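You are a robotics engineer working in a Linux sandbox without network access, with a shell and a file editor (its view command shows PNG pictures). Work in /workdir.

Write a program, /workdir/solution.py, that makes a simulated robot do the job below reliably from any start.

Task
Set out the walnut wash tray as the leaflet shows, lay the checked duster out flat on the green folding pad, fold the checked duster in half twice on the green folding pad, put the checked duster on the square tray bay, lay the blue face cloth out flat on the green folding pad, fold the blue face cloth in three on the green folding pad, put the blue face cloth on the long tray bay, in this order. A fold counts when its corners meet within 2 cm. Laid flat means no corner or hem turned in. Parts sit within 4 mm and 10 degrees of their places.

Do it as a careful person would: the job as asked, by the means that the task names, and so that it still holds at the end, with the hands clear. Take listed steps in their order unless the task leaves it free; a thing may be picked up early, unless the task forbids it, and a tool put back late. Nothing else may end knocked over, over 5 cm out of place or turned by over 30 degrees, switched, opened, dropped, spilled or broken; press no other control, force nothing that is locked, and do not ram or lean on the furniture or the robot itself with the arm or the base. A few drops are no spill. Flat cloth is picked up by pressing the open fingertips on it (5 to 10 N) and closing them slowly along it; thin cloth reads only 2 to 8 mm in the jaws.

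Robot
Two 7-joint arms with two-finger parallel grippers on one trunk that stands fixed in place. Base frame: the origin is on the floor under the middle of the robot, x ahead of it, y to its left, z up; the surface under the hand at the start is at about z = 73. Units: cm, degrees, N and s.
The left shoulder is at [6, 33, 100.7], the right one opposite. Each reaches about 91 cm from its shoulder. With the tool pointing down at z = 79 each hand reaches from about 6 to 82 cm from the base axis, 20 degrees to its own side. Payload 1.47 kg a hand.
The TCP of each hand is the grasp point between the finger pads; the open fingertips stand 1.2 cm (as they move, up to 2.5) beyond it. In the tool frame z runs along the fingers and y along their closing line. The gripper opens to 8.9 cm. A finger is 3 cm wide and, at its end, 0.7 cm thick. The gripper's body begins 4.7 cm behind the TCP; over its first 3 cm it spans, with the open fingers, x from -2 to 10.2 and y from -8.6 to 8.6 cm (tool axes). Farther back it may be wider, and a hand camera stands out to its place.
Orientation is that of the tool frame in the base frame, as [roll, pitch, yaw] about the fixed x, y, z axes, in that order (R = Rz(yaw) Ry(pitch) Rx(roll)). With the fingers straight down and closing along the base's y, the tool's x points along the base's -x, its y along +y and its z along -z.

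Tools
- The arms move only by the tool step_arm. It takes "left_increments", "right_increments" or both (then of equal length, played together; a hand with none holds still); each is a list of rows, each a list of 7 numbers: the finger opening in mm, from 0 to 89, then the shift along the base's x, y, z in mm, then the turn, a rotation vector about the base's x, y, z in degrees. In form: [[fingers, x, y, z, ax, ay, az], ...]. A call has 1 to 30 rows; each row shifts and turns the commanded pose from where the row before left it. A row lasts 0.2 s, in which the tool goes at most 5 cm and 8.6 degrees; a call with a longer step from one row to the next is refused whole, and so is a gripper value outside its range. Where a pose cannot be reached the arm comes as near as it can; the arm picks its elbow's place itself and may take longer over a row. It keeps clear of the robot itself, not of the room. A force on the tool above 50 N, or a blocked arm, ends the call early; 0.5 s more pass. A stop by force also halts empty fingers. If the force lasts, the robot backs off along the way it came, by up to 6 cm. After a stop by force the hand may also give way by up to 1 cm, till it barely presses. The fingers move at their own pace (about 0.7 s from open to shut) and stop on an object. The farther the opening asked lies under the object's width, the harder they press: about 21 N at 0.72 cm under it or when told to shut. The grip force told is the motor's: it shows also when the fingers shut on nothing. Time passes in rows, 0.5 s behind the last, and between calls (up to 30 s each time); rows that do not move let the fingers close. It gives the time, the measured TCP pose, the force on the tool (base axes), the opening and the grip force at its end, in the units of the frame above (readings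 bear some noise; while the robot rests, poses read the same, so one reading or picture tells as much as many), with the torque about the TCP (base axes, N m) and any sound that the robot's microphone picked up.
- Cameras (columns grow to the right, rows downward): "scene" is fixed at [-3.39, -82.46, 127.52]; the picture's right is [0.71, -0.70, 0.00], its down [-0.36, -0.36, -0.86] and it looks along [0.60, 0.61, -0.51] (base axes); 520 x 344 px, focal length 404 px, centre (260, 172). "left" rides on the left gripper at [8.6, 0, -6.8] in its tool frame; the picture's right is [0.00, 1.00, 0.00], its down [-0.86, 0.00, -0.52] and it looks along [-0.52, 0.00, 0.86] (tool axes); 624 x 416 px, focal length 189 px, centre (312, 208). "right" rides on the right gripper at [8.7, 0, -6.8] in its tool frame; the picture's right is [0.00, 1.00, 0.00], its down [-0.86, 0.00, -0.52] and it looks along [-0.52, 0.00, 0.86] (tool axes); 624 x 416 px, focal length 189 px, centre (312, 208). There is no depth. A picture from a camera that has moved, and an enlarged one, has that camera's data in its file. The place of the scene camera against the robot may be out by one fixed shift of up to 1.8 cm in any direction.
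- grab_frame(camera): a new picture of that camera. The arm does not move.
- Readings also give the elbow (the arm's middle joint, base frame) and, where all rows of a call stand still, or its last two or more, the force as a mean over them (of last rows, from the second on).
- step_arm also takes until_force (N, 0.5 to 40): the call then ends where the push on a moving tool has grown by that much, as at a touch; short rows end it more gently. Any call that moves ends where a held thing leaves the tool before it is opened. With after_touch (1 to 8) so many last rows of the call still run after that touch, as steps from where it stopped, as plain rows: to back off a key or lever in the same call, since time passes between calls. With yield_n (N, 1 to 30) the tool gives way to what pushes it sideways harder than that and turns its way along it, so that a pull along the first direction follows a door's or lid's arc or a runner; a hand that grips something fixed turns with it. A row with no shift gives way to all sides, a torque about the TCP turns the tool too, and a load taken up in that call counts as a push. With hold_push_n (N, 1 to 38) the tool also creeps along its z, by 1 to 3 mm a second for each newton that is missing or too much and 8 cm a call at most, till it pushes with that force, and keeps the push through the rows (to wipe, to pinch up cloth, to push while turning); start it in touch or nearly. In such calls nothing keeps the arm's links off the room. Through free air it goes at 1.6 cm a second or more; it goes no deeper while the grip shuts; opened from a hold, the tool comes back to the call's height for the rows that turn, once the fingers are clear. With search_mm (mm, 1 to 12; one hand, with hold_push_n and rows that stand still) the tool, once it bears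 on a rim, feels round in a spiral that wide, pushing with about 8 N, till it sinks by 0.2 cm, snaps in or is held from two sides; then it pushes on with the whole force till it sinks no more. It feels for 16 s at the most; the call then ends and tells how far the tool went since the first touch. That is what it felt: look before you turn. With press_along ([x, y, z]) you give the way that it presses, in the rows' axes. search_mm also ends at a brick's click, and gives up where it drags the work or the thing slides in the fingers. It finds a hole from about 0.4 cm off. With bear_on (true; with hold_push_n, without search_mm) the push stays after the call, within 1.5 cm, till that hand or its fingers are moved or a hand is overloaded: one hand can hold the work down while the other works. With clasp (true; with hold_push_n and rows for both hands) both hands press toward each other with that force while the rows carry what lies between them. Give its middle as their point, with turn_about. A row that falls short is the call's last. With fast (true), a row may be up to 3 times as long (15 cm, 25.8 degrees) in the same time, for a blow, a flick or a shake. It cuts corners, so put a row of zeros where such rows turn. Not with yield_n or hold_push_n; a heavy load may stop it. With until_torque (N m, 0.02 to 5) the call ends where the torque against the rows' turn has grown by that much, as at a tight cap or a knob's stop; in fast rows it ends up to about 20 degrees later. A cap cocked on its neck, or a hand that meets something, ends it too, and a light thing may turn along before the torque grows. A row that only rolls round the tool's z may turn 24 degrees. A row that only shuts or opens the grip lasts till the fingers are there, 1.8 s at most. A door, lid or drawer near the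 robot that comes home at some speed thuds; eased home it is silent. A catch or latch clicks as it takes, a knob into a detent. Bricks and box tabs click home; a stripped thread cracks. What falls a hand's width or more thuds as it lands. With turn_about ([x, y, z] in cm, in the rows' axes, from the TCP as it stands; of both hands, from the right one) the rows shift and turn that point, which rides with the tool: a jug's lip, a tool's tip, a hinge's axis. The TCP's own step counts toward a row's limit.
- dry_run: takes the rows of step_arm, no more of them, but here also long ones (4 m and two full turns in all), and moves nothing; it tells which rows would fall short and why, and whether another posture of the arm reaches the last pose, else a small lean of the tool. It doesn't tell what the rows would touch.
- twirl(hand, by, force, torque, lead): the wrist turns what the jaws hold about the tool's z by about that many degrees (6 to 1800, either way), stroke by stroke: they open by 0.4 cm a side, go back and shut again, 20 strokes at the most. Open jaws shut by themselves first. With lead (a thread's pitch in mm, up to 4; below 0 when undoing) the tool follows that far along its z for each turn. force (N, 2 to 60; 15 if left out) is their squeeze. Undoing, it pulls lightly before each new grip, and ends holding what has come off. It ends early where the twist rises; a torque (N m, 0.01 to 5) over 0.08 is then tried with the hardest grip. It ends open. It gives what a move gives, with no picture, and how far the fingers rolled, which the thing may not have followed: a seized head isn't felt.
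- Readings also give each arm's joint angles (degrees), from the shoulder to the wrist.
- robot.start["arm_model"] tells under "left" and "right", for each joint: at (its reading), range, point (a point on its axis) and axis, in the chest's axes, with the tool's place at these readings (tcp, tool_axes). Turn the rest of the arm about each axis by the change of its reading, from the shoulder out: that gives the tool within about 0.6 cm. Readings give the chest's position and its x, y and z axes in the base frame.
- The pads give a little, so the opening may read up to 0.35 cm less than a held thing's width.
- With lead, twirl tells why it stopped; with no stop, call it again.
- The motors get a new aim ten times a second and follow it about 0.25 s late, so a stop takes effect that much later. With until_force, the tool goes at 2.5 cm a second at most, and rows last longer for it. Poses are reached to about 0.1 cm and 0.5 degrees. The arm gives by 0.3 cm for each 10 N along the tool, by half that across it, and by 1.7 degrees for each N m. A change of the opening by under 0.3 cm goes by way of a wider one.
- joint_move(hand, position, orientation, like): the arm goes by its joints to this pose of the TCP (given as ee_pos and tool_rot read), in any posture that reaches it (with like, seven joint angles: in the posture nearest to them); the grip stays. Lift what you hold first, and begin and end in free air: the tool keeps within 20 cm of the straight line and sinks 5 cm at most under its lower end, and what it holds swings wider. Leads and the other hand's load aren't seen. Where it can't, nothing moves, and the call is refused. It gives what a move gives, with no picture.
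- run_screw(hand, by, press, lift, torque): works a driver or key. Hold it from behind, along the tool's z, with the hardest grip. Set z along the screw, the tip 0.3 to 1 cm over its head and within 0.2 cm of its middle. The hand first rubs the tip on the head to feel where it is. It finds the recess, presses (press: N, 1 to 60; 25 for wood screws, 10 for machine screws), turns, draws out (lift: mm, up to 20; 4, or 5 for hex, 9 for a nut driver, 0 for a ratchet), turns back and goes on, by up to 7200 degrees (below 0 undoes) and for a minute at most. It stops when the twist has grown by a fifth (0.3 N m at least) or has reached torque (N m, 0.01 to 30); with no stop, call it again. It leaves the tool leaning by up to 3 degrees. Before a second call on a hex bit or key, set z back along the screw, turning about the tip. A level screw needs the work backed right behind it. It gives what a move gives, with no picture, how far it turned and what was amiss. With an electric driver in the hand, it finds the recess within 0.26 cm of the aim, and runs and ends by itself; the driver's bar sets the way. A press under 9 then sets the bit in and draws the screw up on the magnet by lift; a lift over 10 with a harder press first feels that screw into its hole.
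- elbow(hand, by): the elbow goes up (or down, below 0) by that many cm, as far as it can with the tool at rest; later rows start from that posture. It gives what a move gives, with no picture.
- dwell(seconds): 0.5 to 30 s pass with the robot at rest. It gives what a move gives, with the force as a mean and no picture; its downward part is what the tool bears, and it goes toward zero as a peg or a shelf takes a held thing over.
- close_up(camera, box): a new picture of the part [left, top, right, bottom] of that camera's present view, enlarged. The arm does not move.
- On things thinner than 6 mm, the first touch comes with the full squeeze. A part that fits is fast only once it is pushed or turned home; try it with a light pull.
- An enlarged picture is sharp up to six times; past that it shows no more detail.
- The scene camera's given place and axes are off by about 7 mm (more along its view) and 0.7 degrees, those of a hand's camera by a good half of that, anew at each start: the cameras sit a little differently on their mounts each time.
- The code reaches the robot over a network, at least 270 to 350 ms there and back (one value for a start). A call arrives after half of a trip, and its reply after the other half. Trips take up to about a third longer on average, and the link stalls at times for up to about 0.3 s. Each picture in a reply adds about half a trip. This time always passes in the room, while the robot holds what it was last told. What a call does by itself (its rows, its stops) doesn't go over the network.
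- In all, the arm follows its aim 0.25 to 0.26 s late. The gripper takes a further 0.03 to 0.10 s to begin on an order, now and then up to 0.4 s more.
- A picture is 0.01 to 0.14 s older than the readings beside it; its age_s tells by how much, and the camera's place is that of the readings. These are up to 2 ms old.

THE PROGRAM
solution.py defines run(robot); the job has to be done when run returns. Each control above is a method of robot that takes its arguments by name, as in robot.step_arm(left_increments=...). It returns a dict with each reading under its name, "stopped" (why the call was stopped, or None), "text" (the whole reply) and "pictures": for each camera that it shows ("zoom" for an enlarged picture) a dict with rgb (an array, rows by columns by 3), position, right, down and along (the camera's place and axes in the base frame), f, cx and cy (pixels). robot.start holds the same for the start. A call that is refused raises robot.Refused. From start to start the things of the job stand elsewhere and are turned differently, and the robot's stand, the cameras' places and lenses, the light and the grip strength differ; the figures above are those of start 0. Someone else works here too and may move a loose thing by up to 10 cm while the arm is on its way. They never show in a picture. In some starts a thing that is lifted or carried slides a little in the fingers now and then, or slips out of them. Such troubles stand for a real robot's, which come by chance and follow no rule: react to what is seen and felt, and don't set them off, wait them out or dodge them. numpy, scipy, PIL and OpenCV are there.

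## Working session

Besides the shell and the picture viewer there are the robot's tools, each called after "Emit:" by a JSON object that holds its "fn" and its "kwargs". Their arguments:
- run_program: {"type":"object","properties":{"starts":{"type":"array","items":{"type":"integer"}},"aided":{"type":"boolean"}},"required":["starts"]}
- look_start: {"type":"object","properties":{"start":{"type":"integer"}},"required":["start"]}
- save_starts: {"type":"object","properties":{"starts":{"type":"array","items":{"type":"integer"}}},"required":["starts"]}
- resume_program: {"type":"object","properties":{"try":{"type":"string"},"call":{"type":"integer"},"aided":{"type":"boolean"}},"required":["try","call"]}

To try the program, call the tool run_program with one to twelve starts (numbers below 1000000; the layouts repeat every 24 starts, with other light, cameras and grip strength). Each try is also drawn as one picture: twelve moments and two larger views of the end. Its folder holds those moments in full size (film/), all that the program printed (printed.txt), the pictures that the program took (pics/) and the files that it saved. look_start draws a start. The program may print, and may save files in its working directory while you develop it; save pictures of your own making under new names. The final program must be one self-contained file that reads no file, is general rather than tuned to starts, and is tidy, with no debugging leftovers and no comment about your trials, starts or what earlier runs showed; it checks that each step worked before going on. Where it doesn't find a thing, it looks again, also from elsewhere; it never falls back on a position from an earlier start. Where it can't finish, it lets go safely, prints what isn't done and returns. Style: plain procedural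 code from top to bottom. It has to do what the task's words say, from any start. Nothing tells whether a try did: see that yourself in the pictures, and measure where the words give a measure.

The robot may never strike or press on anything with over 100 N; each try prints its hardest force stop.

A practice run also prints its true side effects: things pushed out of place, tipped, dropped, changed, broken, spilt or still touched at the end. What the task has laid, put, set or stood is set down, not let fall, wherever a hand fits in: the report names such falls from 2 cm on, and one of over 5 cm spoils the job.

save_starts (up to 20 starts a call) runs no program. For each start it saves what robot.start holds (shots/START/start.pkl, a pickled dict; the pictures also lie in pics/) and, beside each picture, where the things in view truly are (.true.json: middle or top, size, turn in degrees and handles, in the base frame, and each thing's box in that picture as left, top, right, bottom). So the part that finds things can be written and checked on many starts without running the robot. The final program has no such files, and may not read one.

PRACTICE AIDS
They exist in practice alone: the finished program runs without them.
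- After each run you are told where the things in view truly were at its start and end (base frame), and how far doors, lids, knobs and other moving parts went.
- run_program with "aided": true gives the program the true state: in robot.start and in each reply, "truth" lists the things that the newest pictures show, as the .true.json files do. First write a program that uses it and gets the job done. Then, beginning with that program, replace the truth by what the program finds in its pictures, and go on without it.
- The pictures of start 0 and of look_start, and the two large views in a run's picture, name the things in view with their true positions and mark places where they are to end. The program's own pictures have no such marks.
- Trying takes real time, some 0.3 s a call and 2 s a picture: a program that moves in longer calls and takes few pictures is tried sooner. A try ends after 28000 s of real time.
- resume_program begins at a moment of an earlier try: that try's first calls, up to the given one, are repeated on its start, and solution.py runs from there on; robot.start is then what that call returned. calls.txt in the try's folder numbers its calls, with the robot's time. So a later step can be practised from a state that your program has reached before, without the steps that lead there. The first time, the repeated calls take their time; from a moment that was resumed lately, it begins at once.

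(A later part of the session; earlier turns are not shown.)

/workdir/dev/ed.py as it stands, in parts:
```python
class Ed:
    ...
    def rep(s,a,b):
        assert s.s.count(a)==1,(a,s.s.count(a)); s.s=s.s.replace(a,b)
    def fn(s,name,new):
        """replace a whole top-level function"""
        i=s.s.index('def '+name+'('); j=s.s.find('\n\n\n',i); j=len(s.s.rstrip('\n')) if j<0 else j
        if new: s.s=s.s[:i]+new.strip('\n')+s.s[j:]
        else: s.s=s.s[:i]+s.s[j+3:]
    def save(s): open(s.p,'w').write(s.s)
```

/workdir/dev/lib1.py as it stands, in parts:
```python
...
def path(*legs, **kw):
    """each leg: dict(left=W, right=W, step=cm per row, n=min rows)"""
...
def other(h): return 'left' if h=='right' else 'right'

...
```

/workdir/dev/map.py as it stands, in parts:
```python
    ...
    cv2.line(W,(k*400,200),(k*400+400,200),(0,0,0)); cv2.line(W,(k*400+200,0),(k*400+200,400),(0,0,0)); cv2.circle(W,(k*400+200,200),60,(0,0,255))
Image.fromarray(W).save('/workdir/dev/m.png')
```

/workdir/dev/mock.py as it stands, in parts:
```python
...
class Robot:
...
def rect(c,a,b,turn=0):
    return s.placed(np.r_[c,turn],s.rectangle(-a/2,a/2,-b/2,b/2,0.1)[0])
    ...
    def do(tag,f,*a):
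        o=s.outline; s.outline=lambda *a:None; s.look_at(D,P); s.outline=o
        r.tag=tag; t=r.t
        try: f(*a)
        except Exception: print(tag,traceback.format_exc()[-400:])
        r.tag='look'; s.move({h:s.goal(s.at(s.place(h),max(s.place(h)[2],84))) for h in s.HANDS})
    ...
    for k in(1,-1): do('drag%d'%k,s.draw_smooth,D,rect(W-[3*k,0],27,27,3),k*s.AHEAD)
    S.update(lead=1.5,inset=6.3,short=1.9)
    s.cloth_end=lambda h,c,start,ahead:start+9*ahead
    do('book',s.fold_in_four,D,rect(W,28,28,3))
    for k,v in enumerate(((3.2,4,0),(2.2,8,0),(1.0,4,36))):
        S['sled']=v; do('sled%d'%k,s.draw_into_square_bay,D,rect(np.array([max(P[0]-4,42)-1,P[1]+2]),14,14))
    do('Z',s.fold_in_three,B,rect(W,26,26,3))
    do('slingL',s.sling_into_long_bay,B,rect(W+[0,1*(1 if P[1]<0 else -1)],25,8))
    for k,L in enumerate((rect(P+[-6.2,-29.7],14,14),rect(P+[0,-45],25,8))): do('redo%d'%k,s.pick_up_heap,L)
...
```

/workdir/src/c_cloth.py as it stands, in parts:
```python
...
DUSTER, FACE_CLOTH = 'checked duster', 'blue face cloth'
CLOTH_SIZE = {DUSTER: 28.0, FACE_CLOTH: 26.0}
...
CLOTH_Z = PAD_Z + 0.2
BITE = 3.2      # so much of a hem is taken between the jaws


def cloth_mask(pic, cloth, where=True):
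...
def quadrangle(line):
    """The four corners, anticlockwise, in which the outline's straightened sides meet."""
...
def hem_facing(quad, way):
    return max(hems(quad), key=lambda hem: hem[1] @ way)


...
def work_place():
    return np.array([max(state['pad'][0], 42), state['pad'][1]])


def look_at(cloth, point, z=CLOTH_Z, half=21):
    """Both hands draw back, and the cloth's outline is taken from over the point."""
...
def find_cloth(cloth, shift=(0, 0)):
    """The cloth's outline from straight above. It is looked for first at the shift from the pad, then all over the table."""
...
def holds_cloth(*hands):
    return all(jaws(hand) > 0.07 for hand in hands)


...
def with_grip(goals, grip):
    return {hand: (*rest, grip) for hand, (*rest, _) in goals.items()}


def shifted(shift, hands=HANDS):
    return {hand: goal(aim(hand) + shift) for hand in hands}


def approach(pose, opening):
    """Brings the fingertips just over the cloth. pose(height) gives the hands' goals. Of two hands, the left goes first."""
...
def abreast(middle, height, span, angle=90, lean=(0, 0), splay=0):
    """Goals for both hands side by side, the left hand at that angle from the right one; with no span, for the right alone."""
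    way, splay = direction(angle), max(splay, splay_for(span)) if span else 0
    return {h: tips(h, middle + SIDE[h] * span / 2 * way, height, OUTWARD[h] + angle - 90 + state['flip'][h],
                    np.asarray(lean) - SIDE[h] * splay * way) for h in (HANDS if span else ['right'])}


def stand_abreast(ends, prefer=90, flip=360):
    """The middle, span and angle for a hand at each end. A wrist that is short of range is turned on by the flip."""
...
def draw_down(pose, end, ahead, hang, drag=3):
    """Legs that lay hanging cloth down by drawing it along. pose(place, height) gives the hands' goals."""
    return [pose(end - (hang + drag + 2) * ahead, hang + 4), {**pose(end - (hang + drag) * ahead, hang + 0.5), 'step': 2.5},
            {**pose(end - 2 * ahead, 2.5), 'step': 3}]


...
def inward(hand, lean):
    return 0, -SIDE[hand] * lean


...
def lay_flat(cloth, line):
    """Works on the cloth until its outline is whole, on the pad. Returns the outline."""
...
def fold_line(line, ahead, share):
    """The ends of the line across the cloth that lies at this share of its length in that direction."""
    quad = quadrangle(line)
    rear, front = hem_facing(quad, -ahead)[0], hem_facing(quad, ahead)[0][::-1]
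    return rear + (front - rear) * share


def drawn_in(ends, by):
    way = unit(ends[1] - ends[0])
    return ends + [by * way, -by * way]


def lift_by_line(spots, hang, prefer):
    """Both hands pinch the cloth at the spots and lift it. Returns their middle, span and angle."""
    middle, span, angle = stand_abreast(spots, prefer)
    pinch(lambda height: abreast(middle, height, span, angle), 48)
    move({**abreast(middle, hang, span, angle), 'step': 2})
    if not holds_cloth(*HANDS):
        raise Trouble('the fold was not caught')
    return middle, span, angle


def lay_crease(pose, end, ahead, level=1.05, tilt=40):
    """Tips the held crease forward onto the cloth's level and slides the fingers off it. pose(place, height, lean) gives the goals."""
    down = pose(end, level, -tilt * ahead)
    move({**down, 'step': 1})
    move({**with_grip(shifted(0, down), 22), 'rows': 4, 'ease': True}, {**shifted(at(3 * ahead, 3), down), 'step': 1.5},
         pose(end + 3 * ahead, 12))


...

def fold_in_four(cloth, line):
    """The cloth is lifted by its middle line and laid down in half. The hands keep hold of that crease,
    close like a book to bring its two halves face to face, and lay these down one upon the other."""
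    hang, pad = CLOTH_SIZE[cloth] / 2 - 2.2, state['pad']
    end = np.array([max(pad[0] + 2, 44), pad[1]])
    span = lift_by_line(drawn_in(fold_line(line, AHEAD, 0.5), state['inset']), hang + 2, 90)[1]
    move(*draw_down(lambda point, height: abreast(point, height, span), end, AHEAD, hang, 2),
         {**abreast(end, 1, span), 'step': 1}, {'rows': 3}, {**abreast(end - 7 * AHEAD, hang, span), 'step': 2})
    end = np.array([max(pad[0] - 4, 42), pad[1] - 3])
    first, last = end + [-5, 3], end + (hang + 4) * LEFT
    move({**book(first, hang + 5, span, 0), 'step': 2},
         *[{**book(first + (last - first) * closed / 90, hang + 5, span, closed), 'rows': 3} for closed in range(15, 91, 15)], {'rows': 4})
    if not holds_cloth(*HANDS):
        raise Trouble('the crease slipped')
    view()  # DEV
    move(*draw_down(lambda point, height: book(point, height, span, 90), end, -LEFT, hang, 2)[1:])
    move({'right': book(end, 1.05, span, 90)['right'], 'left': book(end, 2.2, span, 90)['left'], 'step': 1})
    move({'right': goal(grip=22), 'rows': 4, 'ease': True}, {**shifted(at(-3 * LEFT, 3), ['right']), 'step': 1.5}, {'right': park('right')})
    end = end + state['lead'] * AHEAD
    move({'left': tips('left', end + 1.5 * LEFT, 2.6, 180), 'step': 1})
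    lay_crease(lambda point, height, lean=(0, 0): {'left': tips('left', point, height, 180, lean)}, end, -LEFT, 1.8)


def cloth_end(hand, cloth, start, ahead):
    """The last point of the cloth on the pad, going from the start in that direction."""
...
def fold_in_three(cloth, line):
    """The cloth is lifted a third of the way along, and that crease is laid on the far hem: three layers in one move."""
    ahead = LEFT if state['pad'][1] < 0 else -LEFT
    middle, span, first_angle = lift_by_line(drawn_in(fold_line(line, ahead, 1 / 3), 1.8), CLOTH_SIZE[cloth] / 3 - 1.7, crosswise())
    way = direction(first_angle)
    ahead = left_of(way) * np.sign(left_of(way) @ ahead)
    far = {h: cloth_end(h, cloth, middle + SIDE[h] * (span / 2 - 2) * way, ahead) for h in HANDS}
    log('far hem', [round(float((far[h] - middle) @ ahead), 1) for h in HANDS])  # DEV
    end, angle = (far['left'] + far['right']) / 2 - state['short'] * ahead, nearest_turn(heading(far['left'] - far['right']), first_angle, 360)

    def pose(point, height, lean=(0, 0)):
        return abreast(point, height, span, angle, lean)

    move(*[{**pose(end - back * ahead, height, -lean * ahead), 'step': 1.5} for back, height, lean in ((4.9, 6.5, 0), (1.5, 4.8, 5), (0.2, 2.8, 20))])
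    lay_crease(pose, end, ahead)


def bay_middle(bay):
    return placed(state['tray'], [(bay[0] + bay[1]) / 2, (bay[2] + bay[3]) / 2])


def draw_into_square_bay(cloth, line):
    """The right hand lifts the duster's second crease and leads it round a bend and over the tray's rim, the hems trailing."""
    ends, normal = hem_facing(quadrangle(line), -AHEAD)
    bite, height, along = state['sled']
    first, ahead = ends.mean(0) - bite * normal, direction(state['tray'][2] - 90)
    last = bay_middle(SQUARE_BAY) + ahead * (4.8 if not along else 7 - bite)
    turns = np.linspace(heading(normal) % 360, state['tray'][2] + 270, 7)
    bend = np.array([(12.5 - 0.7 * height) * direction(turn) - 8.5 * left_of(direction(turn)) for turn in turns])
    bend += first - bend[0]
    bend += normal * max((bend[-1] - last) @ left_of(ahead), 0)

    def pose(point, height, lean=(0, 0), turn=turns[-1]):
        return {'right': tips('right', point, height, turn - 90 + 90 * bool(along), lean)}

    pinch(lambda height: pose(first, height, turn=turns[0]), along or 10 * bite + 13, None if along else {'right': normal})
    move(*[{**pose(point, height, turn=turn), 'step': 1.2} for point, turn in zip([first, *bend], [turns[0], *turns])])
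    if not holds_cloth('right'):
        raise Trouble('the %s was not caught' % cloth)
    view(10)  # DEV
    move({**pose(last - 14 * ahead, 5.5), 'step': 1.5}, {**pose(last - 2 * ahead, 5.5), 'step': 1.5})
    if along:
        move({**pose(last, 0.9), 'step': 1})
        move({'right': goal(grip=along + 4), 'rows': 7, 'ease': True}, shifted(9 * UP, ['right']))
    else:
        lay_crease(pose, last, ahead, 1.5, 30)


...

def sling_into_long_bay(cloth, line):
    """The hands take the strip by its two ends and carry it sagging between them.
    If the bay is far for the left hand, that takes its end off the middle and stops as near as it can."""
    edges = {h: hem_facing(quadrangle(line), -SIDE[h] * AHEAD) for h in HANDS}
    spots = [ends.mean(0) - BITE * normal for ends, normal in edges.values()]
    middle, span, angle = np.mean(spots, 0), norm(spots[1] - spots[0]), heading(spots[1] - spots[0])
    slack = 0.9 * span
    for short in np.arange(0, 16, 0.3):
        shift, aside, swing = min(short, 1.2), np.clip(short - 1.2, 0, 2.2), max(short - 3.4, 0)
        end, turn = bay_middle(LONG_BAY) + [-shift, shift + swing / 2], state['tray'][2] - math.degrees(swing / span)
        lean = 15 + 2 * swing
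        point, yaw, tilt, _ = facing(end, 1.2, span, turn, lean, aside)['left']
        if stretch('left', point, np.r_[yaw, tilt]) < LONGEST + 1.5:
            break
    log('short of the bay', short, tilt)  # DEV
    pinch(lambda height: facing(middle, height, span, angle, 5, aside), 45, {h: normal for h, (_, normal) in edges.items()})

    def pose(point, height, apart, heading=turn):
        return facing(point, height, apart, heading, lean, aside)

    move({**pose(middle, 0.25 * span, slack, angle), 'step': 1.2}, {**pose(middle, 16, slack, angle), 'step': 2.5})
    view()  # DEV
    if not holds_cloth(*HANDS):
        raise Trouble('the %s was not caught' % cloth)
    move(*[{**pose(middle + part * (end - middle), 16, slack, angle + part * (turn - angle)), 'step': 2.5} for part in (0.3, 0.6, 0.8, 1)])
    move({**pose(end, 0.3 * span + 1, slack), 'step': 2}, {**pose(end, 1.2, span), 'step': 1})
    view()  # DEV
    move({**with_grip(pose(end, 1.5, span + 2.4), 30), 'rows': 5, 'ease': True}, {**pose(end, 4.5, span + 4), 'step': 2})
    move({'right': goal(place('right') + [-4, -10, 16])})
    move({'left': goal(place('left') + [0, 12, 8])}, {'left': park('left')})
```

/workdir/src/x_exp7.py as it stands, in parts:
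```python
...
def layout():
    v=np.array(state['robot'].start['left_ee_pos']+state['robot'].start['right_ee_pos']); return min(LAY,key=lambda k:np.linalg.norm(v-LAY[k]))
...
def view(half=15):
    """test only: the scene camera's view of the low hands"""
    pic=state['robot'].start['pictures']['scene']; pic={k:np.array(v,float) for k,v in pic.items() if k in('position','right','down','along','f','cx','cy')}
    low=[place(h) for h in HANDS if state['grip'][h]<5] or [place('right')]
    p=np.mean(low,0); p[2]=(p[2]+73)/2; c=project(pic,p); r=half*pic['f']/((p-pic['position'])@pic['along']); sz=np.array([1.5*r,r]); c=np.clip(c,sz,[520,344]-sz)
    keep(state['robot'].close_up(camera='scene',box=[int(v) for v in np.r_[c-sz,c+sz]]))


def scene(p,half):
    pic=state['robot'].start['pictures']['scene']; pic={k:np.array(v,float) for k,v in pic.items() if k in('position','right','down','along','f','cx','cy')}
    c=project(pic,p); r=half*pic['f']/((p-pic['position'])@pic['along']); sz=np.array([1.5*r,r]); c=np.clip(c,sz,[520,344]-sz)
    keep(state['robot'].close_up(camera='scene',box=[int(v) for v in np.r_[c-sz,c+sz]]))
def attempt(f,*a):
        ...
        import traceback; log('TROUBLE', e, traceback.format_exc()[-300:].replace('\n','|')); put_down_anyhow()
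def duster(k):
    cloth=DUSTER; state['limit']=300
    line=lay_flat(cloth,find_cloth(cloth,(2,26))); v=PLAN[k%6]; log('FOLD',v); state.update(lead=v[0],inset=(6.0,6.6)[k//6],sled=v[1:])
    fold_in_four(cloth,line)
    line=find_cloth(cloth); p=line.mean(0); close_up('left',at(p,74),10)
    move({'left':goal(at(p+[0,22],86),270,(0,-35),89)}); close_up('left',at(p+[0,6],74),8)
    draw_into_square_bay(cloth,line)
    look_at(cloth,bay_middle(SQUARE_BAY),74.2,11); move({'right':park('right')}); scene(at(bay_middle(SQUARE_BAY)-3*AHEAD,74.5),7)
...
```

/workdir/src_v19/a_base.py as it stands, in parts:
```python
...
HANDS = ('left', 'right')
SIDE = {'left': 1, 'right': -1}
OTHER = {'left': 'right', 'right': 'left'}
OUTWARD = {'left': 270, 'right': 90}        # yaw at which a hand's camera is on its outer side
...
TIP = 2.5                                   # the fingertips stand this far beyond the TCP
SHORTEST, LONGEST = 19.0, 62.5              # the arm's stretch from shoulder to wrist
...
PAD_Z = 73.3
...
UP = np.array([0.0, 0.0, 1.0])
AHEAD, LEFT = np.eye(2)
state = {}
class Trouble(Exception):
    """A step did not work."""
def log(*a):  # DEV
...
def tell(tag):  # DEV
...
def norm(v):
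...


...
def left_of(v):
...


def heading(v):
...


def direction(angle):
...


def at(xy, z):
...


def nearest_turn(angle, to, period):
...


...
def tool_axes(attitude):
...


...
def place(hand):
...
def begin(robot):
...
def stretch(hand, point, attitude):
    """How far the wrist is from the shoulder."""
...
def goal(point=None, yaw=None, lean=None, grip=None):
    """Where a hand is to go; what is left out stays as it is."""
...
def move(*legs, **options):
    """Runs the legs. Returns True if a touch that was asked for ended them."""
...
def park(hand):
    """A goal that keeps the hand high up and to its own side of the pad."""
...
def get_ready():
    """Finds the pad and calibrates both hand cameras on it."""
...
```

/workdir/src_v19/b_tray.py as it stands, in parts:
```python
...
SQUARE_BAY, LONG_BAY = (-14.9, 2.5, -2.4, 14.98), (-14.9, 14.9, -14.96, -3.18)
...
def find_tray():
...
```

```bash
cd /workdir; sed -n 140,560p src/b_tray.py
```

```text
    part, mask, nadir, best = PARTS[name], part_mask(colours, name), pic['position'][:2], None
    size, bottle = np.array([part.length, part.width]), 'bottle' in name
    for patch in patches(cv2.morphologyEx(mask, cv2.MORPH_CLOSE, np.ones((5, 5), np.uint8)), 40)[:12]:
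        pixels = border(patch)
        if (pixels < 2).any() or (pixels > np.array(mask.shape[::-1]) - 2).any():
            continue
        level = level_under(name, on_plane(pic, pixels.mean(0), PAD_Z + part.rim))
        line = on_plane(pic, pixels, level + part.rim)
        _, sides, turn = cv2.minAreaRect(line.astype(np.float32))
        turn = heading(line.mean(0) - nadir) if part.length == part.width else turn + 90 * (sides[1] > sides[0])
        frame, depth = np.array([direction(turn), left_of(direction(turn))]), pic['position'][2] - level
        low, high = ((line - nadir) @ frame.T).min(0), ((line - nadir) @ frame.T).max(0)
        if bottle:    # the cap hides the far side of the shoulder
            high[0] += 1.2 * np.clip((low[0] + high[0]) / 2 / (depth - part.rim) - 0.08, 0, 1)
        middle = np.where(low > 0, high - size / 2, np.where(high < 0, low + size / 2, (low + high) / 2))
        flank = np.maximum(abs(middle) - size / 2, 0) * part.rim / depth
        misfit = (np.maximum(size - (high - low), high - low - size - flank) / size).max()
        pose = np.r_[nadir + middle @ frame, turn]
        cap = np.array([at(pose[:2] + 0.4 * direction(angle), level + part.height) for angle in range(0, 360, 45)])
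        if bottle:
            whole = white(*(sample(pic, image, cap) for image in colours)).mean() > 0.45
        else:
            whole = patch.sum() > 0.6 * cv2.contourArea(cv2.convexHull(pixels.astype(np.float32)))
        if misfit < tolerance and whole and not on_leaflet(pose[:2]) and (best is None or misfit < best[0]):
            best = misfit, pose, high - low
    return best and best[1:]


def spot_lying(pic, name):
    """The middle of a bottle's body that lies on its side, and the direction of its cap; or None."""
    colours = hues(pic)
    mask = part_mask(colours, name) > 0
    points = on_plane(pic, all_pixels(pic), PAD_Z + 1.5)
    for patch in patches(mask, 25)[:12]:
        body = points[mask & (np.linalg.norm(points - points[patch].mean(0), axis=2) < 6)]
        middle, sides, turn = cv2.minAreaRect(body.astype(np.float32))
        way = direction(turn + 90 * (sides[1] > sides[0]))
        if not (4.6 < max(sides) < 6.8 and 2.2 < min(sides) < 3.8) or on_leaflet(np.array(middle)):
            continue
        ends = [[at(middle + sign * way * (max(sides) / 2 + beyond), PAD_Z + 2) for beyond in np.arange(0.3, 1.2, 0.1)]
                for sign in (1, -1)]
        first, second = white(*(sample(pic, image, ends) for image in colours)).mean(1)
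        log('lying?', np.array(middle), np.array(sides), way, float(first), float(second), 'true', truth(name))  # DEV
        if abs(first - second) > 0.3:
            return np.array(middle), way * np.sign(first - second)
    return None


def survey(hand, point, z=LOOK_Z):
    """Looks down from over the point and notes where things stand. Returns the picture and the parts in it."""
    pic, seen = look_down(hand, point, z), []
    colours = hues(pic)
    for name in state['loose']:
        found = spot(pic, colours, name, 0.3)
        if found:
            state['parts'][name] = found[0]
            seen.append(name)
    return pic, seen


def nearer_hand(point):
    return 'right' if on_pad(point) or point[1] < 0 else 'left'


def measure(name):
    """Measures the standing part from straight above where it was last seen. Returns a picture and its pose, or None."""
    for _ in range(3):
        point = state['parts'][name][:2]
        hand = nearer_hand(point)
        pic, seen = survey(hand, point)
        if name in seen and norm(state['parts'][name][:2] - point) > 1.2:
            continue
        near = close_up(hand, at(point, PAD_Z + PARTS[name].rim), PARTS[name].length / 2 + 3)
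        found = spot(near, hues(near, 1.2), name, 0.14)
        if found:
            state['parts'][name] = found[0]
            log('part', name.split()[0], found[0], found[1], 'true', truth(name))  # DEV
            return pic, found[0]
        break
    return None


def find_part(name):
    """If the part is not where it was, it is looked for all over the table. A bottle that has fallen over is stood up."""
    pad = state['pad'][:2]
    found = name in state['parts'] and measure(name)
    for shift in ((0, -10), (21, -23), (21, 13), (4, -36), (16, -46), (10, 32), (-8, 8)):
        if found:
            break
        pic, seen = survey(nearer_hand(pad + shift), pad + shift, 108)
        found = name in seen and measure(name)
        lying = not found and 'bottle' in name and spot_lying(pic, name)
        lying = lying and spot_lying(look_down(nearer_hand(lying[0]), lying[0]), name)
        if lying:
            stand_up(name, *lying)
            found = measure(name)
    if not found:
        raise Trouble('the %s was not found' % name)
    return found


def obstacles(*left_out):
    """Points on the leaflet, the tray's edge, the heaps of cloth and the parts."""
    points = [at(foot + [0.48 * rise, 0], TABLE_Z + rise) for rise in range(0, 28, 2) for foot in np.linspace(*state['leaflet'], 24)]
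    if 'tray' not in left_out:
        points += [at(p, TRAY_TOP) for p in placed(state['tray'], rectangle(*[-TRAY_HALF, TRAY_HALF] * 2, 1)[0])]
    for name, pose in state['parts'].items():
        part = PARTS[name]
        ring = [part.width / 2 * direction(angle) for angle in range(0, 360, 20)] if part.length == part.width \
            else rectangle(-part.length / 2, part.length / 2, -part.width / 2, part.width / 2, 0.7)[0]
        if name not in left_out:
            points += [at(p, level_under(name, pose[:2]) + z) for p in placed(pose, ring) for z in np.arange(part.height, 0, -1.5)]
    return np.vstack([points, *state['heaps']])


def finger_reach(opening):
    """How far the fingertips stand beyond the TCP at this opening (cm)."""
    return TIP - 1.3 * (opening / 8.9) ** 3.5


def clearance(point, attitude, opening, points):
    """The least distance of the points from fingers, knuckles, body and camera."""
    local = (points - point) @ tool_axes(attitude)
    local[:, 1] = abs(local[:, 1])
    half, tip = opening / 2, finger_reach(opening)
    boxes = np.array([[-1.5, 0, tip - 1.1, 1.5, half + 0.75, tip], [-1.5, 0, tip - 5, 1.5, half + 1.7, tip - 1.1],
                      [-1.5, 0, -9, 1.5, half + 3.4, tip - 5], [-0.8, 0, -9, 0.8, 5.3 + 0.8 * half, tip - 6.2],
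                      [-3.3, 0, -20, 3.3, 5.3, -4.7], [6.8, 0, -11, 11, 2.5, -6.6], [-6, 0, -12.5, 0, 2, -8.3]])
    outside = np.maximum(boxes[:, None, :3] - local, local - boxes[:, None, 3:])
    return (np.linalg.norm(outside.clip(0), axis=2) + outside.max(2).clip(max=0)).min()


def plan_fetch(name, pose):
    """The room, hand, TCP, attitude, width and opening of the grip with most room and least lean."""
    part, level, options = PARTS[name], level_under(name, pose[:2]), []
    points = obstacles(name, *(['tray', DISH] if level > PAD_Z else []))
    points = points[np.linalg.norm(points[:, :2] - pose[:2], axis=1) < 22]
    if part.length == part.width:
        grips, rolls = [(yaw, part.width) for yaw in range(-30, 390, 15)], [0]
    else:
        sides = (part.width, part.length)
        grips = [(pose[2] % 180 + 90 * k, sides[k % 2]) for k in range(-3, 5) if sides[k % 2] < 8]
        rolls = range(-12, 13, 4)
    for hand, (yaw, width), pitch, roll in itertools.product(HANDS, grips, range(-40, 41, 5), rolls):
        attitude = np.r_[yaw, pitch * direction(yaw) + roll * left_of(direction(yaw))]
        frame, opening = tool_axes(attitude), min(width + 1.8, 8.7)
        low = max(part.hold - 1.2, 0.35) if level <= PAD_Z else part.hold
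        point = at(pose, level + low + 1.5 * abs(frame[2, 0]) + (opening / 2 + 0.3) * abs(frame[2, 1]) - finger_reach(width) * frame[2, 2])
        point[:2] -= 1.2 * frame[:2, 2]
        if in_range(hand, point, yaw) and in_reach(hand, point + 3 * UP, attitude) and in_reach(hand, point, attitude):
            cost = 0.015 * abs(pitch) + 0.06 * abs(roll) + 0.001 * abs(yaw - 180) + 0.3 * (width > 6) + 0.15 * (hand != nearer_hand(pose[:2]))
            options.append((cost, hand, point, attitude, width, opening))
    best = None
    for cost, hand, point, attitude, width, opening in sorted(options, key=lambda option: option[0]):
        if best and cost > best[0]:
            break
        room = min(clearance(point - back * tool_axes(attitude)[:, 2], attitude, opening, points) for back in (0, 3, 6))
        if not best or cost + 2 * max(1.2 - room, 0) < best[0]:
            best = cost + 2 * max(1.2 - room, 0), room, hand, point, attitude, width, opening
    if not best:
        raise Trouble('the %s is out of reach' % name)
    log('fetch', name.split()[0], *best[2:], 'room', float(best[1]))  # DEV
    return best[1:]


def take(hand, name, point, attitude, width, opening):
    """Goes down along the fingers, feeling for anything in the way, and shuts them on the part."""
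    fingers = tool_axes(attitude)[:, 2]
    above = point + fingers * (87 - point[2]) / fingers[2]
    use(hand)
    move({hand: goal(at(place(hand), max(place(hand)[2], 87)))}, {hand: goal(above, attitude[0], attitude[1:], 10 * opening)})
    if move({hand: goal(point), 'step': 0.5}, until_force=6):
        raise Trouble('something is in the way of the fingers')
    move({hand: goal(point, grip=10 * width - 3), 'rows': 3, 'ease': True}, {hand: goal(grip=0), 'rows': 2})
    log('took', jaws(hand), place(hand) - point)  # DEV
    if abs(jaws(hand) - width + 0.1) > 0.5:
        raise Trouble('the %s is not in the jaws' % name)
    pose, closing = state['parts'][name], unit(at(axes(hand)[:, 1], 0))
    offset = place(hand) - at(pose, level_under(name, pose[:2]))
    state['held'] = hand, name, offset - ((place(hand) - point) @ closing) * closing, attitude


def carry(end, level, turn):
    """Carries the held part, feeling for anything in its way, to over the end, and turns it.
    Returns the TCP's offset from the part's foot."""
    hand, name, offset, attitude = state['held']
    part, start, points = PARTS[name], (place(hand) - offset)[:2], obstacles(name, 'tray')
    turned = np.r_[attitude[0] + turn, placed(np.r_[0, 0, turn], attitude[1:])]
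    after = at(placed(np.r_[0, 0, turn], offset[:2]), offset[2])
    radius = part.width / 2 if part.length == part.width else math.hypot(part.length, part.width) / 2

    def is_free(via, z):
        for share in np.linspace(0.1, 1, 8):
            for foot, lag, pose in ((start + (via - start) * share, offset, attitude),
                                    (via + (end - via) * share, offset + (after - offset) * share, attitude + (turned - attitude) * share)):
                if (clearance(at(foot, z) + lag, pose, jaws(hand), points) < 0.7
                        or (np.linalg.norm(points[points[:, 2] > z - 1.2, :2] - foot, axis=1) < radius + 1).any()):
                    return False
        return True

    vias = [start + 8 * direction(heading(end - start) + angle) for angle in (0, 30, -30, 60, -60, 90, -90)]
    via, z = next(((via, z) for z in (max(76.4, level + 1.6), 77.8, 80, 82.2) for via in vias if is_free(via, z)), (start, 84))
    log('carry', z, via - start)  # DEV
    width = jaws(hand)
    move({hand: goal(at(start, z) + offset), 'step': 1.5})
    for share in (0, 0.34, 0.67, 1):
        lag, pose = offset + (after - offset) * share, attitude + (turned - attitude) * share
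        touched = move({hand: goal(at(via + (end - via) * share, z) + lag, pose[0], pose[1:]), 'step': 1}, until_force=4)
        state['held'] = hand, name, lag, pose
        if touched or jaws(hand) < width - 0.4:
            raise Trouble('the %s has slid down in the jaws, or met something' % name)
    return after


def release():
    """Opens the jaws a little and draws them off the part."""
    hand = state.pop('held')[0]
    fingers = axes(hand)[:, 2]
    move({hand: goal(grip=min(10 * jaws(hand) + 13, 89)), 'rows': 3},
         {hand: goal(place(hand) - 3 * fingers), 'step': 1.5}, {hand: goal(at(place(hand) - 5 * fingers, 88))})


def free_place(name, ahead=2):
    points, liked = obstacles(name)[:, :2], state['pad'][:2] + [ahead, -3]
    spots = [liked + [x, y] for x in range(-9, 10, 3) for y in range(-6, 10, 3)]
    return min(spots, key=lambda p: norm(p - liked) - 10 * min(np.linalg.norm(points - p, axis=1).min(), 10))


def set_down():
    """Lowers the held part until it stands, and lets go."""
    hand, name, offset, _ = state['held']
    foot = (place(hand) - offset)[:2]
    move({hand: goal(at(foot, PAD_Z - 1.3) + offset), 'step': 0.3}, until_force=3)
    log('stood', place(hand) - at(foot, PAD_Z) - offset, jaws(hand))  # DEV
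    state['parts'][name] = np.r_[foot, state['parts'][name][2]]
    release()


def stand_up(name, middle, way):
    """Takes a lying bottle with the fingers slanting towards its foot, and turns it upright over the pad."""
    state['parts'][name] = np.r_[middle, 0]
    level, points, grips = level_under(name, middle), obstacles(name, 'tray'), []
    for hand in HANDS:
        attitude = np.r_[nearest_turn(heading(way) + 180, bearing(hand, middle) + 180, 360), -25 * way]
        point = at(middle + 0.5 * way, level + 1.0) - TIP * tool_axes(attitude)[:, 2]
        if in_range(hand, point, attitude[0]):
            grips.append((in_reach(hand, point, attitude), hand == nearer_hand(middle), hand, point, attitude))
    hand, point, attitude = max(grips)[2:]
    if clearance(point, attitude, 4.8, points) < 0:
        raise Trouble('the %s lies where the fingers have no room' % name)
    take(hand, name, point, attitude, 3.0, 4.8)
    end = free_place(name, 8)
    attitude = np.r_[180, 65 * AHEAD]
    offset = at(0.5 * AHEAD, 3.2) - TIP * tool_axes(attitude)[:, 2]
    move({hand: goal(at(point, 85 if level > PAD_Z else 80)), 'step': 2}, {hand: goal(at(end, place(hand)[2] + 6)), 'step': 2},
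         {hand: goal(at(end, PAD_Z + 5) + offset, 180, (0, 0))}, {hand: goal(lean=attitude[1:])})
    state['held'] = hand, name, offset, attitude
    set_down()


def label_heading(name, middle):
    """The direction in which the label of a bottle on the pad faces, from views all round it."""
    part, angles = PARTS[name], np.arange(0, 360, 2)
    outward = np.array([direction(angle) for angle in angles])
    skin = np.array([[at(middle + 1.5 * way, PAD_Z + z) for z in np.arange(1.7, 3.5, 0.2)] for way in outward])
    facing, paper = [], []
    for yaw in (300, 180, 60):
        move({'right': goal(at(middle - 9 * direction(yaw), 84), yaw, (0, 0), 89)})
        pic = close_up('right', at(middle, PAD_Z + 3), 4)
        red, blue, _ = hues(pic)
        facing.append(outward @ unit(pic['position'][:2] - middle))
        paper.append((np.hypot(sample(pic, red, skin) - 0.05, sample(pic, blue, skin) + 0.08) < 0.17).mean(1))
    paper = np.array(paper)[np.argmax(facing, 0), np.arange(len(angles))]
    log('paper', ''.join(str(int(9 * p)) for p in paper[::2]))  # DEV
    window = np.abs(nearest_turn(angles[:, None] - angles, 0, 360)) < 70
    near = window[np.argmax(window @ paper)] & (paper > 0.5)
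    if near.sum() < 20:
        raise Trouble('the label of the %s is not seen' % name)
    return heading(outward[near].sum(0))


def peck(point, rim):
    """Lifts the held part off what it rests on, and lowers it at the point. Returns the height at which it stops."""
    move({'right': goal(at(aim('right'), max(place('right')[2], rim + 0.3)))}, {'right': goal(at(point, rim + 0.45))})
    move({'right': goal(at(point, rim - 0.5)), 'step': 0.12}, {'right': goal(at(point, rim - 1.5)), 'step': 0.2}, until_force=3)
    return place('right')[2]


def lower_into(name, seat):
    """The held part first feels the recess's rim, since it may have slid in the jaws.
    Then it is lowered into the recess; while it lands on the rim, it is tried a little aside."""
    move({'right': goal(seat + 0.8 * UP - at(AHEAD, 0)), 'step': 0.25}, until_force=3)
    rim = max(place('right')[2], seat[2] + RECESS_DEPTH - 0.1)
    log('rim', place('right') - seat)  # DEV
    for shift in PECKS:
        rim = max(rim, peck(seat[:2] + shift, rim))
        log('peck', place('right') - seat)  # DEV
        if place('right')[2] < rim - 0.5:
            break
    else:
        move({'right': goal(), 'rows': 3}, hold_push_n=8, search_mm=5)
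        log('search', place('right') - seat)  # DEV
    if place('right')[2] > rim - 0.5:
        raise Trouble('the %s did not go in' % name)
    if place('right')[2] > rim - RECESS_DEPTH + 0.25:
        move({'right': goal(at(aim('right'), rim - RECESS_DEPTH)), 'step': 0.15}, until_force=8)
        log('home', place('right') - seat)  # DEV


def set_in(name, pose):
    """Takes the part from the pad with upright fingers, and sets it into its place in the tray."""
    part, tray = PARTS[name], state['tray']
    end = placed(tray, part.place)
    if name == SOAP:
        end = state['parts'][DISH][:2]
    if part.length > part.width:
        grips = [(nearest_turn(pose[2], yaw, 180), tray[2] + put) for yaw in (90, 270) for put in (90, 270)]
    else:
        turn = tray[2] + 180 - label_heading(name, pose[:2]) if 'bottle' in name else 0
        grips = [(nearest_turn(put - turn, 215, 360), put) for put in range(30, 340, 10)]
        log('label', float(tray[2] + 180 - turn))  # DEV
    points, lift = obstacles(name, 'tray', DISH), part.hold + finger_reach(part.width)

    def cost(grip):
        room = min(clearance(at(pose, PAD_Z + lift), [grip[0], 0, 0], part.width + 1.8, points),
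                   clearance(at(end, part.floor + lift), [grip[1], 0, 0], part.width + 1.3, points))
        return abs(grip[1] - grip[0]) + abs(grip[1] - 180) - 400 * min(room, 1.2)

    yaw, put = min((grip for grip in grips if in_range('right', pose, grip[0]) and in_range('right', end, grip[1])), key=cost)
    take('right', name, at(pose, PAD_Z + lift), np.array([yaw, 0, 0]), part.width, part.width + 1.8)
    seat = at(end, part.floor) + carry(end - AHEAD, part.floor + RECESS_DEPTH, put - yaw)
    lower_into(name, seat)
    state['parts'][name] = np.r_[end, tray[2] + 90]
    release()


def sits(name, pic, pose):
    """Whether the part is down in its place."""
    part, tray = PARTS[name], fit_tray(pic, state['tray'])
    if tray is None or norm(placed(tray, part.place) - placed(state['tray'], part.place)) > 0.15:
        find_tray()
        tray = state['tray']
    state['tray'] = tray
    turn = abs(nearest_turn(pose[2] - tray[2] - 90, 0, 180)) * (part.length > part.width)
    log('sits?', pose[:2] - placed(tray, part.place), float(turn))  # DEV
    return norm(pose[:2] - placed(tray, part.place)) < 0.3 and turn < 6


def free_the_hands():
    """After a mishap: sets what is still held down on the pad, and lifts the hands clear."""
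    try:
        if 'held' in state and jaws(state['held'][0]) > 1:
            hand, name, offset, _ = state['held']
            if not on_pad(place(hand) - offset):
                z = place(hand)[2] + 4
                move({hand: goal(at(place(hand), z)), 'step': 1.5}, {hand: goal(at(free_place(name) + offset[:2], z)), 'step': 2})
            set_down()
    except Trouble:
        pass
    if 'held' in state:
        hand, name, offset, _ = state.pop('held')
        state['parts'][name] = np.r_[(place(hand) - offset)[:2], 0]
    for hand in HANDS:
        if place(hand)[2] < 86:
            move({hand: goal(grip=min(10 * jaws(hand) + 13, 89)), 'rows': 3}, {hand: goal(at(place(hand), 88)), 'step': 2})


def on_pad(point):
    return max(abs(point[:2] - state['pad'][:2])) < PAD_HALF - 4


def fetch(name, pose):
    """Brings the part to the pad; or first its neighbour, if that leaves the fingers no room."""
    room, hand, *grip = plan_fetch(name, pose)
    gaps = {other: norm(state['parts'][other][:2] - pose[:2]) for other in state['loose']
            if other != name and other in state['parts'] and not on_pad(state['parts'][other])}
    if room < 0.3 and gaps and min(gaps.values()) < 10:
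        name = min(gaps, key=gaps.get)
        room, hand, *grip = plan_fetch(name, find_part(name)[1])
    take(hand, name, *grip)
    carry(free_place(name), PAD_Z, 0)
    set_down()


def set_out_part(name):
    """The part is fetched to the pad, where it can be measured and taken exactly, and from there goes into the tray."""
    for _ in range(10):
        try:
            pic, pose = find_part(name)
            if level_under(name, pose[:2]) > PAD_Z and sits(name, pic, pose):
                state['loose'].remove(name)
                return
            if on_pad(pose):
                set_in(name, pose)
            else:
                fetch(name, pose)
        except Trouble as trouble:
            log('TROUBLE', trouble)  # DEV
            free_the_hands()
    raise Trouble('the %s is not in its place' % name)


def set_out_tray():
    state.update(parts={}, heaps=[], loose=list(PARTS))
    find_tray()
    find_leaflet()
    pad = state['pad'][:2]
    survey('right', pad + [21, -23], 108)
    survey('left', pad + [21, 13], 108)
    pic = picture('left')
    for cloth in CLOTH_SIZE:
        mask = cloth_mask(pic, cloth)
        if mask is not None:
            state['heaps'].append([at(p, 75) for p in on_plane(pic, all_pixels(pic)[::4, ::4][mask[::4, ::4]], 75)])
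    log('survey', [(k.split()[0], (v[:2] - truth(k)[:2]).round(1).tolist()) for k, v in state['parts'].items()])  # DEV
    for name in PARTS:
        set_out_part(name)
```

```bash
cd /workdir; cp -r src src_v20; cat > /tmp/e1.py <<'EOF'
import sys; sys.path.insert(0,'/workdir/dev')
from ed import Ed
e=Ed('c_cloth.py')
e.fn('tips','''
def tips(hand, point, height, yaw, lean=(0, 0), slant=0):
    """A goal with the fingertips so high over the point. The hand slants across its closing line as asked, or as its reach needs."""
    poses = []
    for extra in sorted(range(-56, 57, 2), key=lambda extra: abs(extra - slant)):
        attitude = np.r_[yaw, lean + extra * direction(yaw)]
        frame = tool_axes(attitude)
        poses.append((at(point, PAD_Z + height + 1.5 * abs(frame[2, 0])) - TIP * frame[:, 2], attitude))
        if stretch(hand, *poses[-1]) < LONGEST:
            break
    tcp, attitude = min(poses, key=lambda pose: stretch(hand, *pose))
    return goal(tcp, yaw, attitude[1:])
''')
e.fn('pinch','''
def scooping(goals, opening, outward, depth):
    """The goals for jaws that are open at an edge, whose outward normal is given for each hand: the inner finger stands
    at the goal, on cloth that is so deep, and the hand is tipped so that the outer finger scrapes the pad."""
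    tilt = math.asin(min(10 * depth / max(opening, 1), 0.3))
    return {h: goal(point + at(outward[h] * (opening / 20 + TIP * math.sin(tilt)), TIP * (math.cos(tilt) - 1)),
                    yaw, lean - math.degrees(tilt) * outward[h], opening) for h, (point, yaw, lean, _) in goals.items() if h in outward}


def pinch(pose, opening, outward=None, depth=0):
    """Presses the open fingertips on the cloth and closes them along it; a hand that catches nothing tries again.
    At an edge the inner finger stays put, while the outer one sweeps in."""
    hands = list(pose(0))
    for wider, push in ((0, 7), (7, 9), (14, 9)):
        sweep = {h: outward[h] if outward and (depth or not wider) else np.zeros(2) for h in hands}
        approach(lambda height: scooping(pose(height), opening + wider, sweep, depth), opening + wider)
        move({**shifted(0, hands), 'rows': 3}, *[scooping(pose(0.7), gap, sweep, depth) for gap in np.linspace(opening + wider, 0, 10)[1:]],
             {'rows': 1}, hold_push_n=push)
        tell('pinched')  # DEV
        hands = [h for h in hands if not holds_cloth(h)]
        if not hands:
            return
        log('MISS', hands)  # DEV
        move(shifted(2 * UP, hands))
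    raise Trouble('the cloth was not caught')
''')
e.fn('book','''
def book(point, height, span, closed, last):
    """Goals for the hands as they close like a book, by that angle; point is the place of the first hand once they have.
    The last hand goes a little further ahead, as its half has to go round the outside of the second crease."""
    gap, turn = 3.5, math.radians(closed)
    bend = gap * math.pi / 2
    apart = (span - bend) * math.cos(turn) + bend * np.sinc(turn / math.pi)
    lean = max(2.9 * (15 + closed / 45 - apart), 0)
    return {h: tips(h, point + (SIDE[last] * gap + SIDE[h] * apart) / 2 * LEFT + (h == last) * closed / 90 * LEAD, height,
                    OUTWARD[h] - SIDE[h] * closed, inward(h, lean)) for h in HANDS}
''')
e.rep("BITE = 3.2      # so much of a hem is taken between the jaws\n","BITE = 3.2      # so much of a hem is taken between the jaws\nLEAD = 1.5 * AHEAD\n")
e.fn('fold_in_four','''
def fold_in_four(cloth, line):
    """The cloth is lifted by its middle line and laid down in half. The hands keep hold of that crease,
    close like a book to bring its two halves face to face, and lay these down one upon the other."""
    hang, pad = CLOTH_SIZE[cloth] / 2 - 2.2, state['pad']
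    end = np.array([max(pad[0] + 2, 44), pad[1]])
    span = lift_by_line(drawn_in(fold_line(line, AHEAD, 0.5), 6.3), hang + 2, 90)[1]
    move(*draw_down(lambda point, height: abreast(point, height, span), end, AHEAD, hang, 2),
         {**abreast(end, 1, span), 'step': 1}, {'rows': 3}, {**abreast(end - 7 * AHEAD, hang, span), 'step': 2})
    last = 'left' if pad[1] > 0 else 'right'
    first, ahead = OTHER[last], -SIDE[last] * LEFT
    end = np.array([max(pad[0] - 4, 42), pad[1]]) + 3 * ahead
    opened, shut = end - 5 * AHEAD - 3 * ahead, end - (hang + 4) * ahead
    move({**book(opened, hang + 5, span, 0, last), 'step': 2},
         *[{**book(opened + (shut - opened) * closed / 90, hang + 5, span, closed, last), 'rows': 3} for closed in range(15, 91, 15)], {'rows': 4})
    if not holds_cloth(*HANDS):
        raise Trouble('the crease slipped')
    move(*draw_down(lambda point, height: book(point, height, span, 90, last), end, ahead, hang, 2)[1:])
    move({first: book(end, 1.05, span, 90, last)[first], last: book(end, 2.2, span, 90, last)[last], 'step': 1})
    move({first: goal(grip=22), 'rows': 4, 'ease': True}, {**shifted(at(3 * ahead, 3), [first]), 'step': 1.5},
         shifted(at(4 * ahead, 14), [first]), {first: park(first)})
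    move({last: tips(last, end + LEAD - 1.5 * ahead, 2.6, 180), 'step': 1})
    lay_crease(lambda point, height, lean=(0, 0): {last: tips(last, point, height, 180, lean)}, end + LEAD, ahead, 1.8)
''')
e.rep("middle, span, angle = stand_abreast(spots, prefer)\n","middle, span, angle = stand_abreast(spots, prefer, state['zflip'])\n")
e.rep("state['short'] * ahead","1.9 * ahead")
e.fn('draw_into_square_bay','''
def draw_into_square_bay(cloth, line):
    """The right hand lifts the duster's second crease and leads it round a bend and over the tray's rim, the hems trailing."""
    ends, normal = hem_facing(quadrangle(line), -AHEAD)
    bite, depth, trial = state['sled']
    first, ahead = ends.mean(0) - bite * normal, direction(state['tray'][2] - 90)
    last = bay_middle(SQUARE_BAY) + 4.8 * ahead
    turns = np.linspace(heading(normal) % 360, state['tray'][2] + 270, 7)
    bend = np.array([9.3 * direction(turn) - 8.5 * left_of(direction(turn)) for turn in turns])
    bend += first - bend[0]
    bend += normal * max((bend[-1] - last) @ left_of(ahead), 0)

    def pose(point, height, lean=(0, 0), turn=turns[-1]):
        return {'right': tips('right', point, height, turn - 90, lean)}

    pinch(lambda height: pose(first, height, turn=turns[0]), 10 * bite + 15, {'right': normal}, depth)
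    if trial: return unpinch(lambda height: pose(first, height, turn=turns[0]), 10 * bite + 15, {'right': normal}, depth)  # DEV
    move(*[{**pose(point, 4.5, turn=turn), 'step': 1.2} for point, turn in zip([first, *bend], [turns[0], *turns])])
    if not holds_cloth('right'):
        raise Trouble('the %s was not caught' % cloth)
    view(10)  # DEV
    move({**pose(last - 14 * ahead, 5.5), 'step': 1.5}, {**pose(last - 2 * ahead, 5.5), 'step': 1.5})
    lay_crease(pose, last, ahead, 1.5, 30)
''')
e.fn('facing','''
def facing(middle, height, span, angle, lean, aside, slant):
    """Goals for the hands facing each other, the right hand at that angle from the left one. They lean apart;
    the left one is set aside, and slants to keep its wrist from under the right arm."""
    way, yaw = direction(angle), nearest_turn(angle + 90, 135, 180)
    return {'left': tips('left', middle - span / 2 * way + aside * left_of(way), height, yaw, lean * way, -slant),
            'right': tips('right', middle + span / 2 * way, height, yaw, -lean * way)}
''')
e.fn('sling_into_long_bay','''
def sling_into_long_bay(cloth, line):
    """The hands take the strip by its two ends and carry it sagging between them.
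    If the bay is far for the left hand, that takes its end off the middle and stops as near as it can."""
    bite, depth, slant, trial = state['sling']
    edges = {h: hem_facing(quadrangle(line), -SIDE[h] * AHEAD) for h in HANDS}
    spots = [ends.mean(0) - bite * normal for ends, normal in edges.values()]
    middle, span, angle = np.mean(spots, 0), norm(spots[1] - spots[0]), heading(spots[1] - spots[0])
    slack = 0.9 * span
    for short in np.arange(0, 16, 0.3):
        shift, aside, swing = min(short, 1.2), np.clip(short - 1.2, 0, 2.2), max(short - 3.4, 0)
        end, turn = bay_middle(LONG_BAY) + [-shift, shift + swing / 2], state['tray'][2] - math.degrees(swing / span)
        lean = 15 + 2 * swing
        point, yaw, tilt, _ = facing(end, 1.2, span, turn, lean, aside, 44)['left']
        if stretch('left', point, np.r_[yaw, tilt]) < LONGEST + 1.5:
            break
    log('short of the bay', short, tilt)  # DEV
    if trial: end, turn = np.array([work_place()[0], middle[1]]), 0  # DEV
    pinch(lambda height: facing(middle, height, span, angle, 0, aside, slant), 10 * bite + 15, {h: normal for h, (_, normal) in edges.items()}, depth)

    def pose(point, height, apart, heading=turn, slant=44):
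        return facing(point, height, apart, heading, lean, aside, slant)

    move({**pose(middle, 0.25 * span, slack, angle, slant), 'step': 1.2}, {**pose(middle, 16, slack, angle), 'step': 2.5})
    view(11); tell('lifted')  # DEV
    if not holds_cloth(*HANDS):
        raise Trouble('the %s was not caught' % cloth)
    move(*[{**pose(middle + part * (end - middle), 16, slack, angle + part * (turn - angle)), 'step': 2.5} for part in (0.3, 0.6, 0.8, 1)])
    move({**pose(end, 0.3 * span + 1, slack), 'step': 2}, {**pose(end, 1.2, span), 'step': 1})
    move({**with_grip(pose(end, 1.5, span + 2.4), 30), 'rows': 5, 'ease': True}, {**pose(end, 4.5, span + 4), 'step': 2})
    move({'right': goal(place('right') + [0, -10, 16])})
    move({'left': goal(place('left') + [0, 12, 8])}, {'left': park('left')})
''')
e.save()
EOF
python3 /tmp/e1.py
python3 - <<'EOF'
s=open('/workdir/src/x_exp7.py').read()
head=s[:s.index('def duster(k)')]
body='''def unpinch(pose,opening,outward,depth):
    move(*[scooping(pose(0.8),gap,outward,depth) for gap in np.linspace(0,opening,8)[1:]]); move(shifted(8*UP,list(outward)))
def duster(k):
    cloth=DUSTER; state['limit']=300; state['zflip']=360
    line=lay_flat(cloth,find_cloth(cloth,(2,26))); log('FOLD')
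    fold_in_four(cloth,line)
    line=find_cloth(cloth)
    if k%2:
        state['sled']=(*SLED[(k//2+1)%3],True); log('SLED',state['sled']); draw_into_square_bay(cloth,line); line=find_cloth(cloth)
    state['sled']=(*SLED[k//2%3],False); log('SLED',state['sled'])
    draw_into_square_bay(cloth,line)
    look_at(cloth,bay_middle(SQUARE_BAY),74.2,11); move({'right':park('right')}); scene(at(bay_middle(SQUARE_BAY)-3*AHEAD,74.5),7)
def blue(k):
    cloth=FACE_CLOTH; state['limit']=state['reading']['clock']+200; state['zflip']=180
    line=lay_flat(cloth,find_cloth(cloth,(14,30))); log('FOLD')
    fold_in_three(cloth,line); line=find_cloth(cloth)
    for j in range(3):
        state['sling']=(*SLING[(k+j)%4],j<2); log('SLING',state['sling'])
        sling_into_long_bay(cloth,line)
        if j<2: line=find_cloth(cloth)
    look_at(cloth,bay_middle(LONG_BAY),74.2,16); scene(at(bay_middle(LONG_BAY)-10*AHEAD,74.5),6)
def run(robot):
    begin(robot)
    k=STARTS.index(layout())
    try:
        get_ready(); find_tray(); tell('ready')
        attempt(duster,k); log('BLUE'); attempt(blue,k)
    except Exception as e:
        import traceback; log(traceback.format_exc()[-500:])
    tell('end'); pickle.dump(state['replies'],open('log.pkl','wb'))
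STARTS=[0,12,4,5,10,6,16,3,7,15,22,8]
SLED=[(2.5,0.5),(3.0,0.7),(2.2,0.35)]
SLING=[(3.2,0.4,0),(3.2,0.6,0),(2.4,0.4,0),(3.2,0.45,44)]
'''
open('/workdir/src/x_exp8.py','w').write(head+body)
m=open('/workdir/dev/mock.py').read()
m=m.replace("S.update(lead=1.5,inset=6.3,short=1.9)","S.update(zflip=180)").replace("((3.2,4,0),(2.2,8,0),(1.0,4,36))","((2.5,0.5,0),(3.0,0.7,0))")
m=m.replace("    do('slingL'","    S['sling']=(3.2,0.45,44,0); do('slingS',s.sling_into_long_bay,B,rect(W+[0,5.5*(1 if P[1]<0 else -1)],25,8)); S['sling']=(3.2,0.6,0,0)\n    do('slingL'").replace("rect(W+[0,1*(1","rect(W+[0,5.5*(1")
open('/workdir/dev/mock.py','w').write(m)
EOF
cat src/a_base.py src/b_tray.py src/c_cloth.py src/x_exp8.py > solution.py; python3 dev/undef.py; python3 dev/mock.py 2>&1 | cut -c1-260
```

```text
undefined set()
unused ['set_out_tray', 'peek'] dups []
    short of the bay 8.1 [  9.62472085 -60.32184305]
    short of the bay 8.1 [  9.62472085 -60.32184305]
   Z hands=(2.1, [61.0, -15.0, 83.0], [183.0, 14.0, 1.0], [40.0, -16.0, 83.0], [183.0, 0.0, -0.0])
   slingS llean=61 lfar=64.0
   slingL lfar=64.0 llean=61
    short of the bay 0.8999999999999999 [ 15. -56.]
    short of the bay 0.8999999999999999 [ 15. -56.]
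   slingS lfar=63.9 llean=58
   slingL lfar=63.9 llean=58
   slingS llean=59 lfar=63.5
   slingL llean=59 lfar=63.5
   slingS llean=54
   slingL llean=54
   look hands=(1.9, [31.0, 2.0, 91.0], [183.0, 0.0, -0.0], [49.0, -4.0, 92.0], [160.0, -0.0, -0.0])
   look hands=(2.1, [35.0, -3.0, 91.0], [183.0, 0.0, -0.0], [53.0, -9.0, 92.0], [160.0, -0.0, -0.0])
   look hands=(0.9, [40.0, 2.0, 91.0], [183.0, 0.0, -0.0], [56.0, -4.0, 92.0], [160.0, -0.0, -0.0])
```

```bash
cd /workdir; cat > /tmp/e2.py <<'EOF'
import sys; sys.path.insert(0,'/workdir/dev')
from ed import Ed
e=Ed('c_cloth.py')
e.rep("""    lay_crease(pose, end, ahead)
""","""    lay_crease(pose, end, ahead)
    move({h: goal(place(h) + [0, 12 * SIDE[h], 3]) for h in HANDS})
""")
e.save()
EOF
python3 /tmp/e2.py; cat src/a_base.py src/b_tray.py src/c_cloth.py src/x_exp8.py > solution.py; python3 dev/mock.py 2>&1 | cut -c1-260
```

```text
    short of the bay 8.1 [  9.62472085 -60.32184305]
    short of the bay 8.1 [  9.62472085 -60.32184305]
   Z hands=(2.1, [61.0, -15.0, 83.0], [183.0, 14.0, 1.0], [40.0, -16.0, 83.0], [183.0, 0.0, -0.0])
   slingS llean=61 lfar=64.0
   slingL lfar=64.0 llean=61
    short of the bay 0.8999999999999999 [ 15. -56.]
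    short of the bay 0.8999999999999999 [ 15. -56.]
   slingS lfar=63.9 llean=58
   slingL lfar=63.9 llean=58
   slingS llean=59 lfar=63.5
   slingL llean=59 lfar=63.5
   slingS llean=54
   slingL llean=54
```

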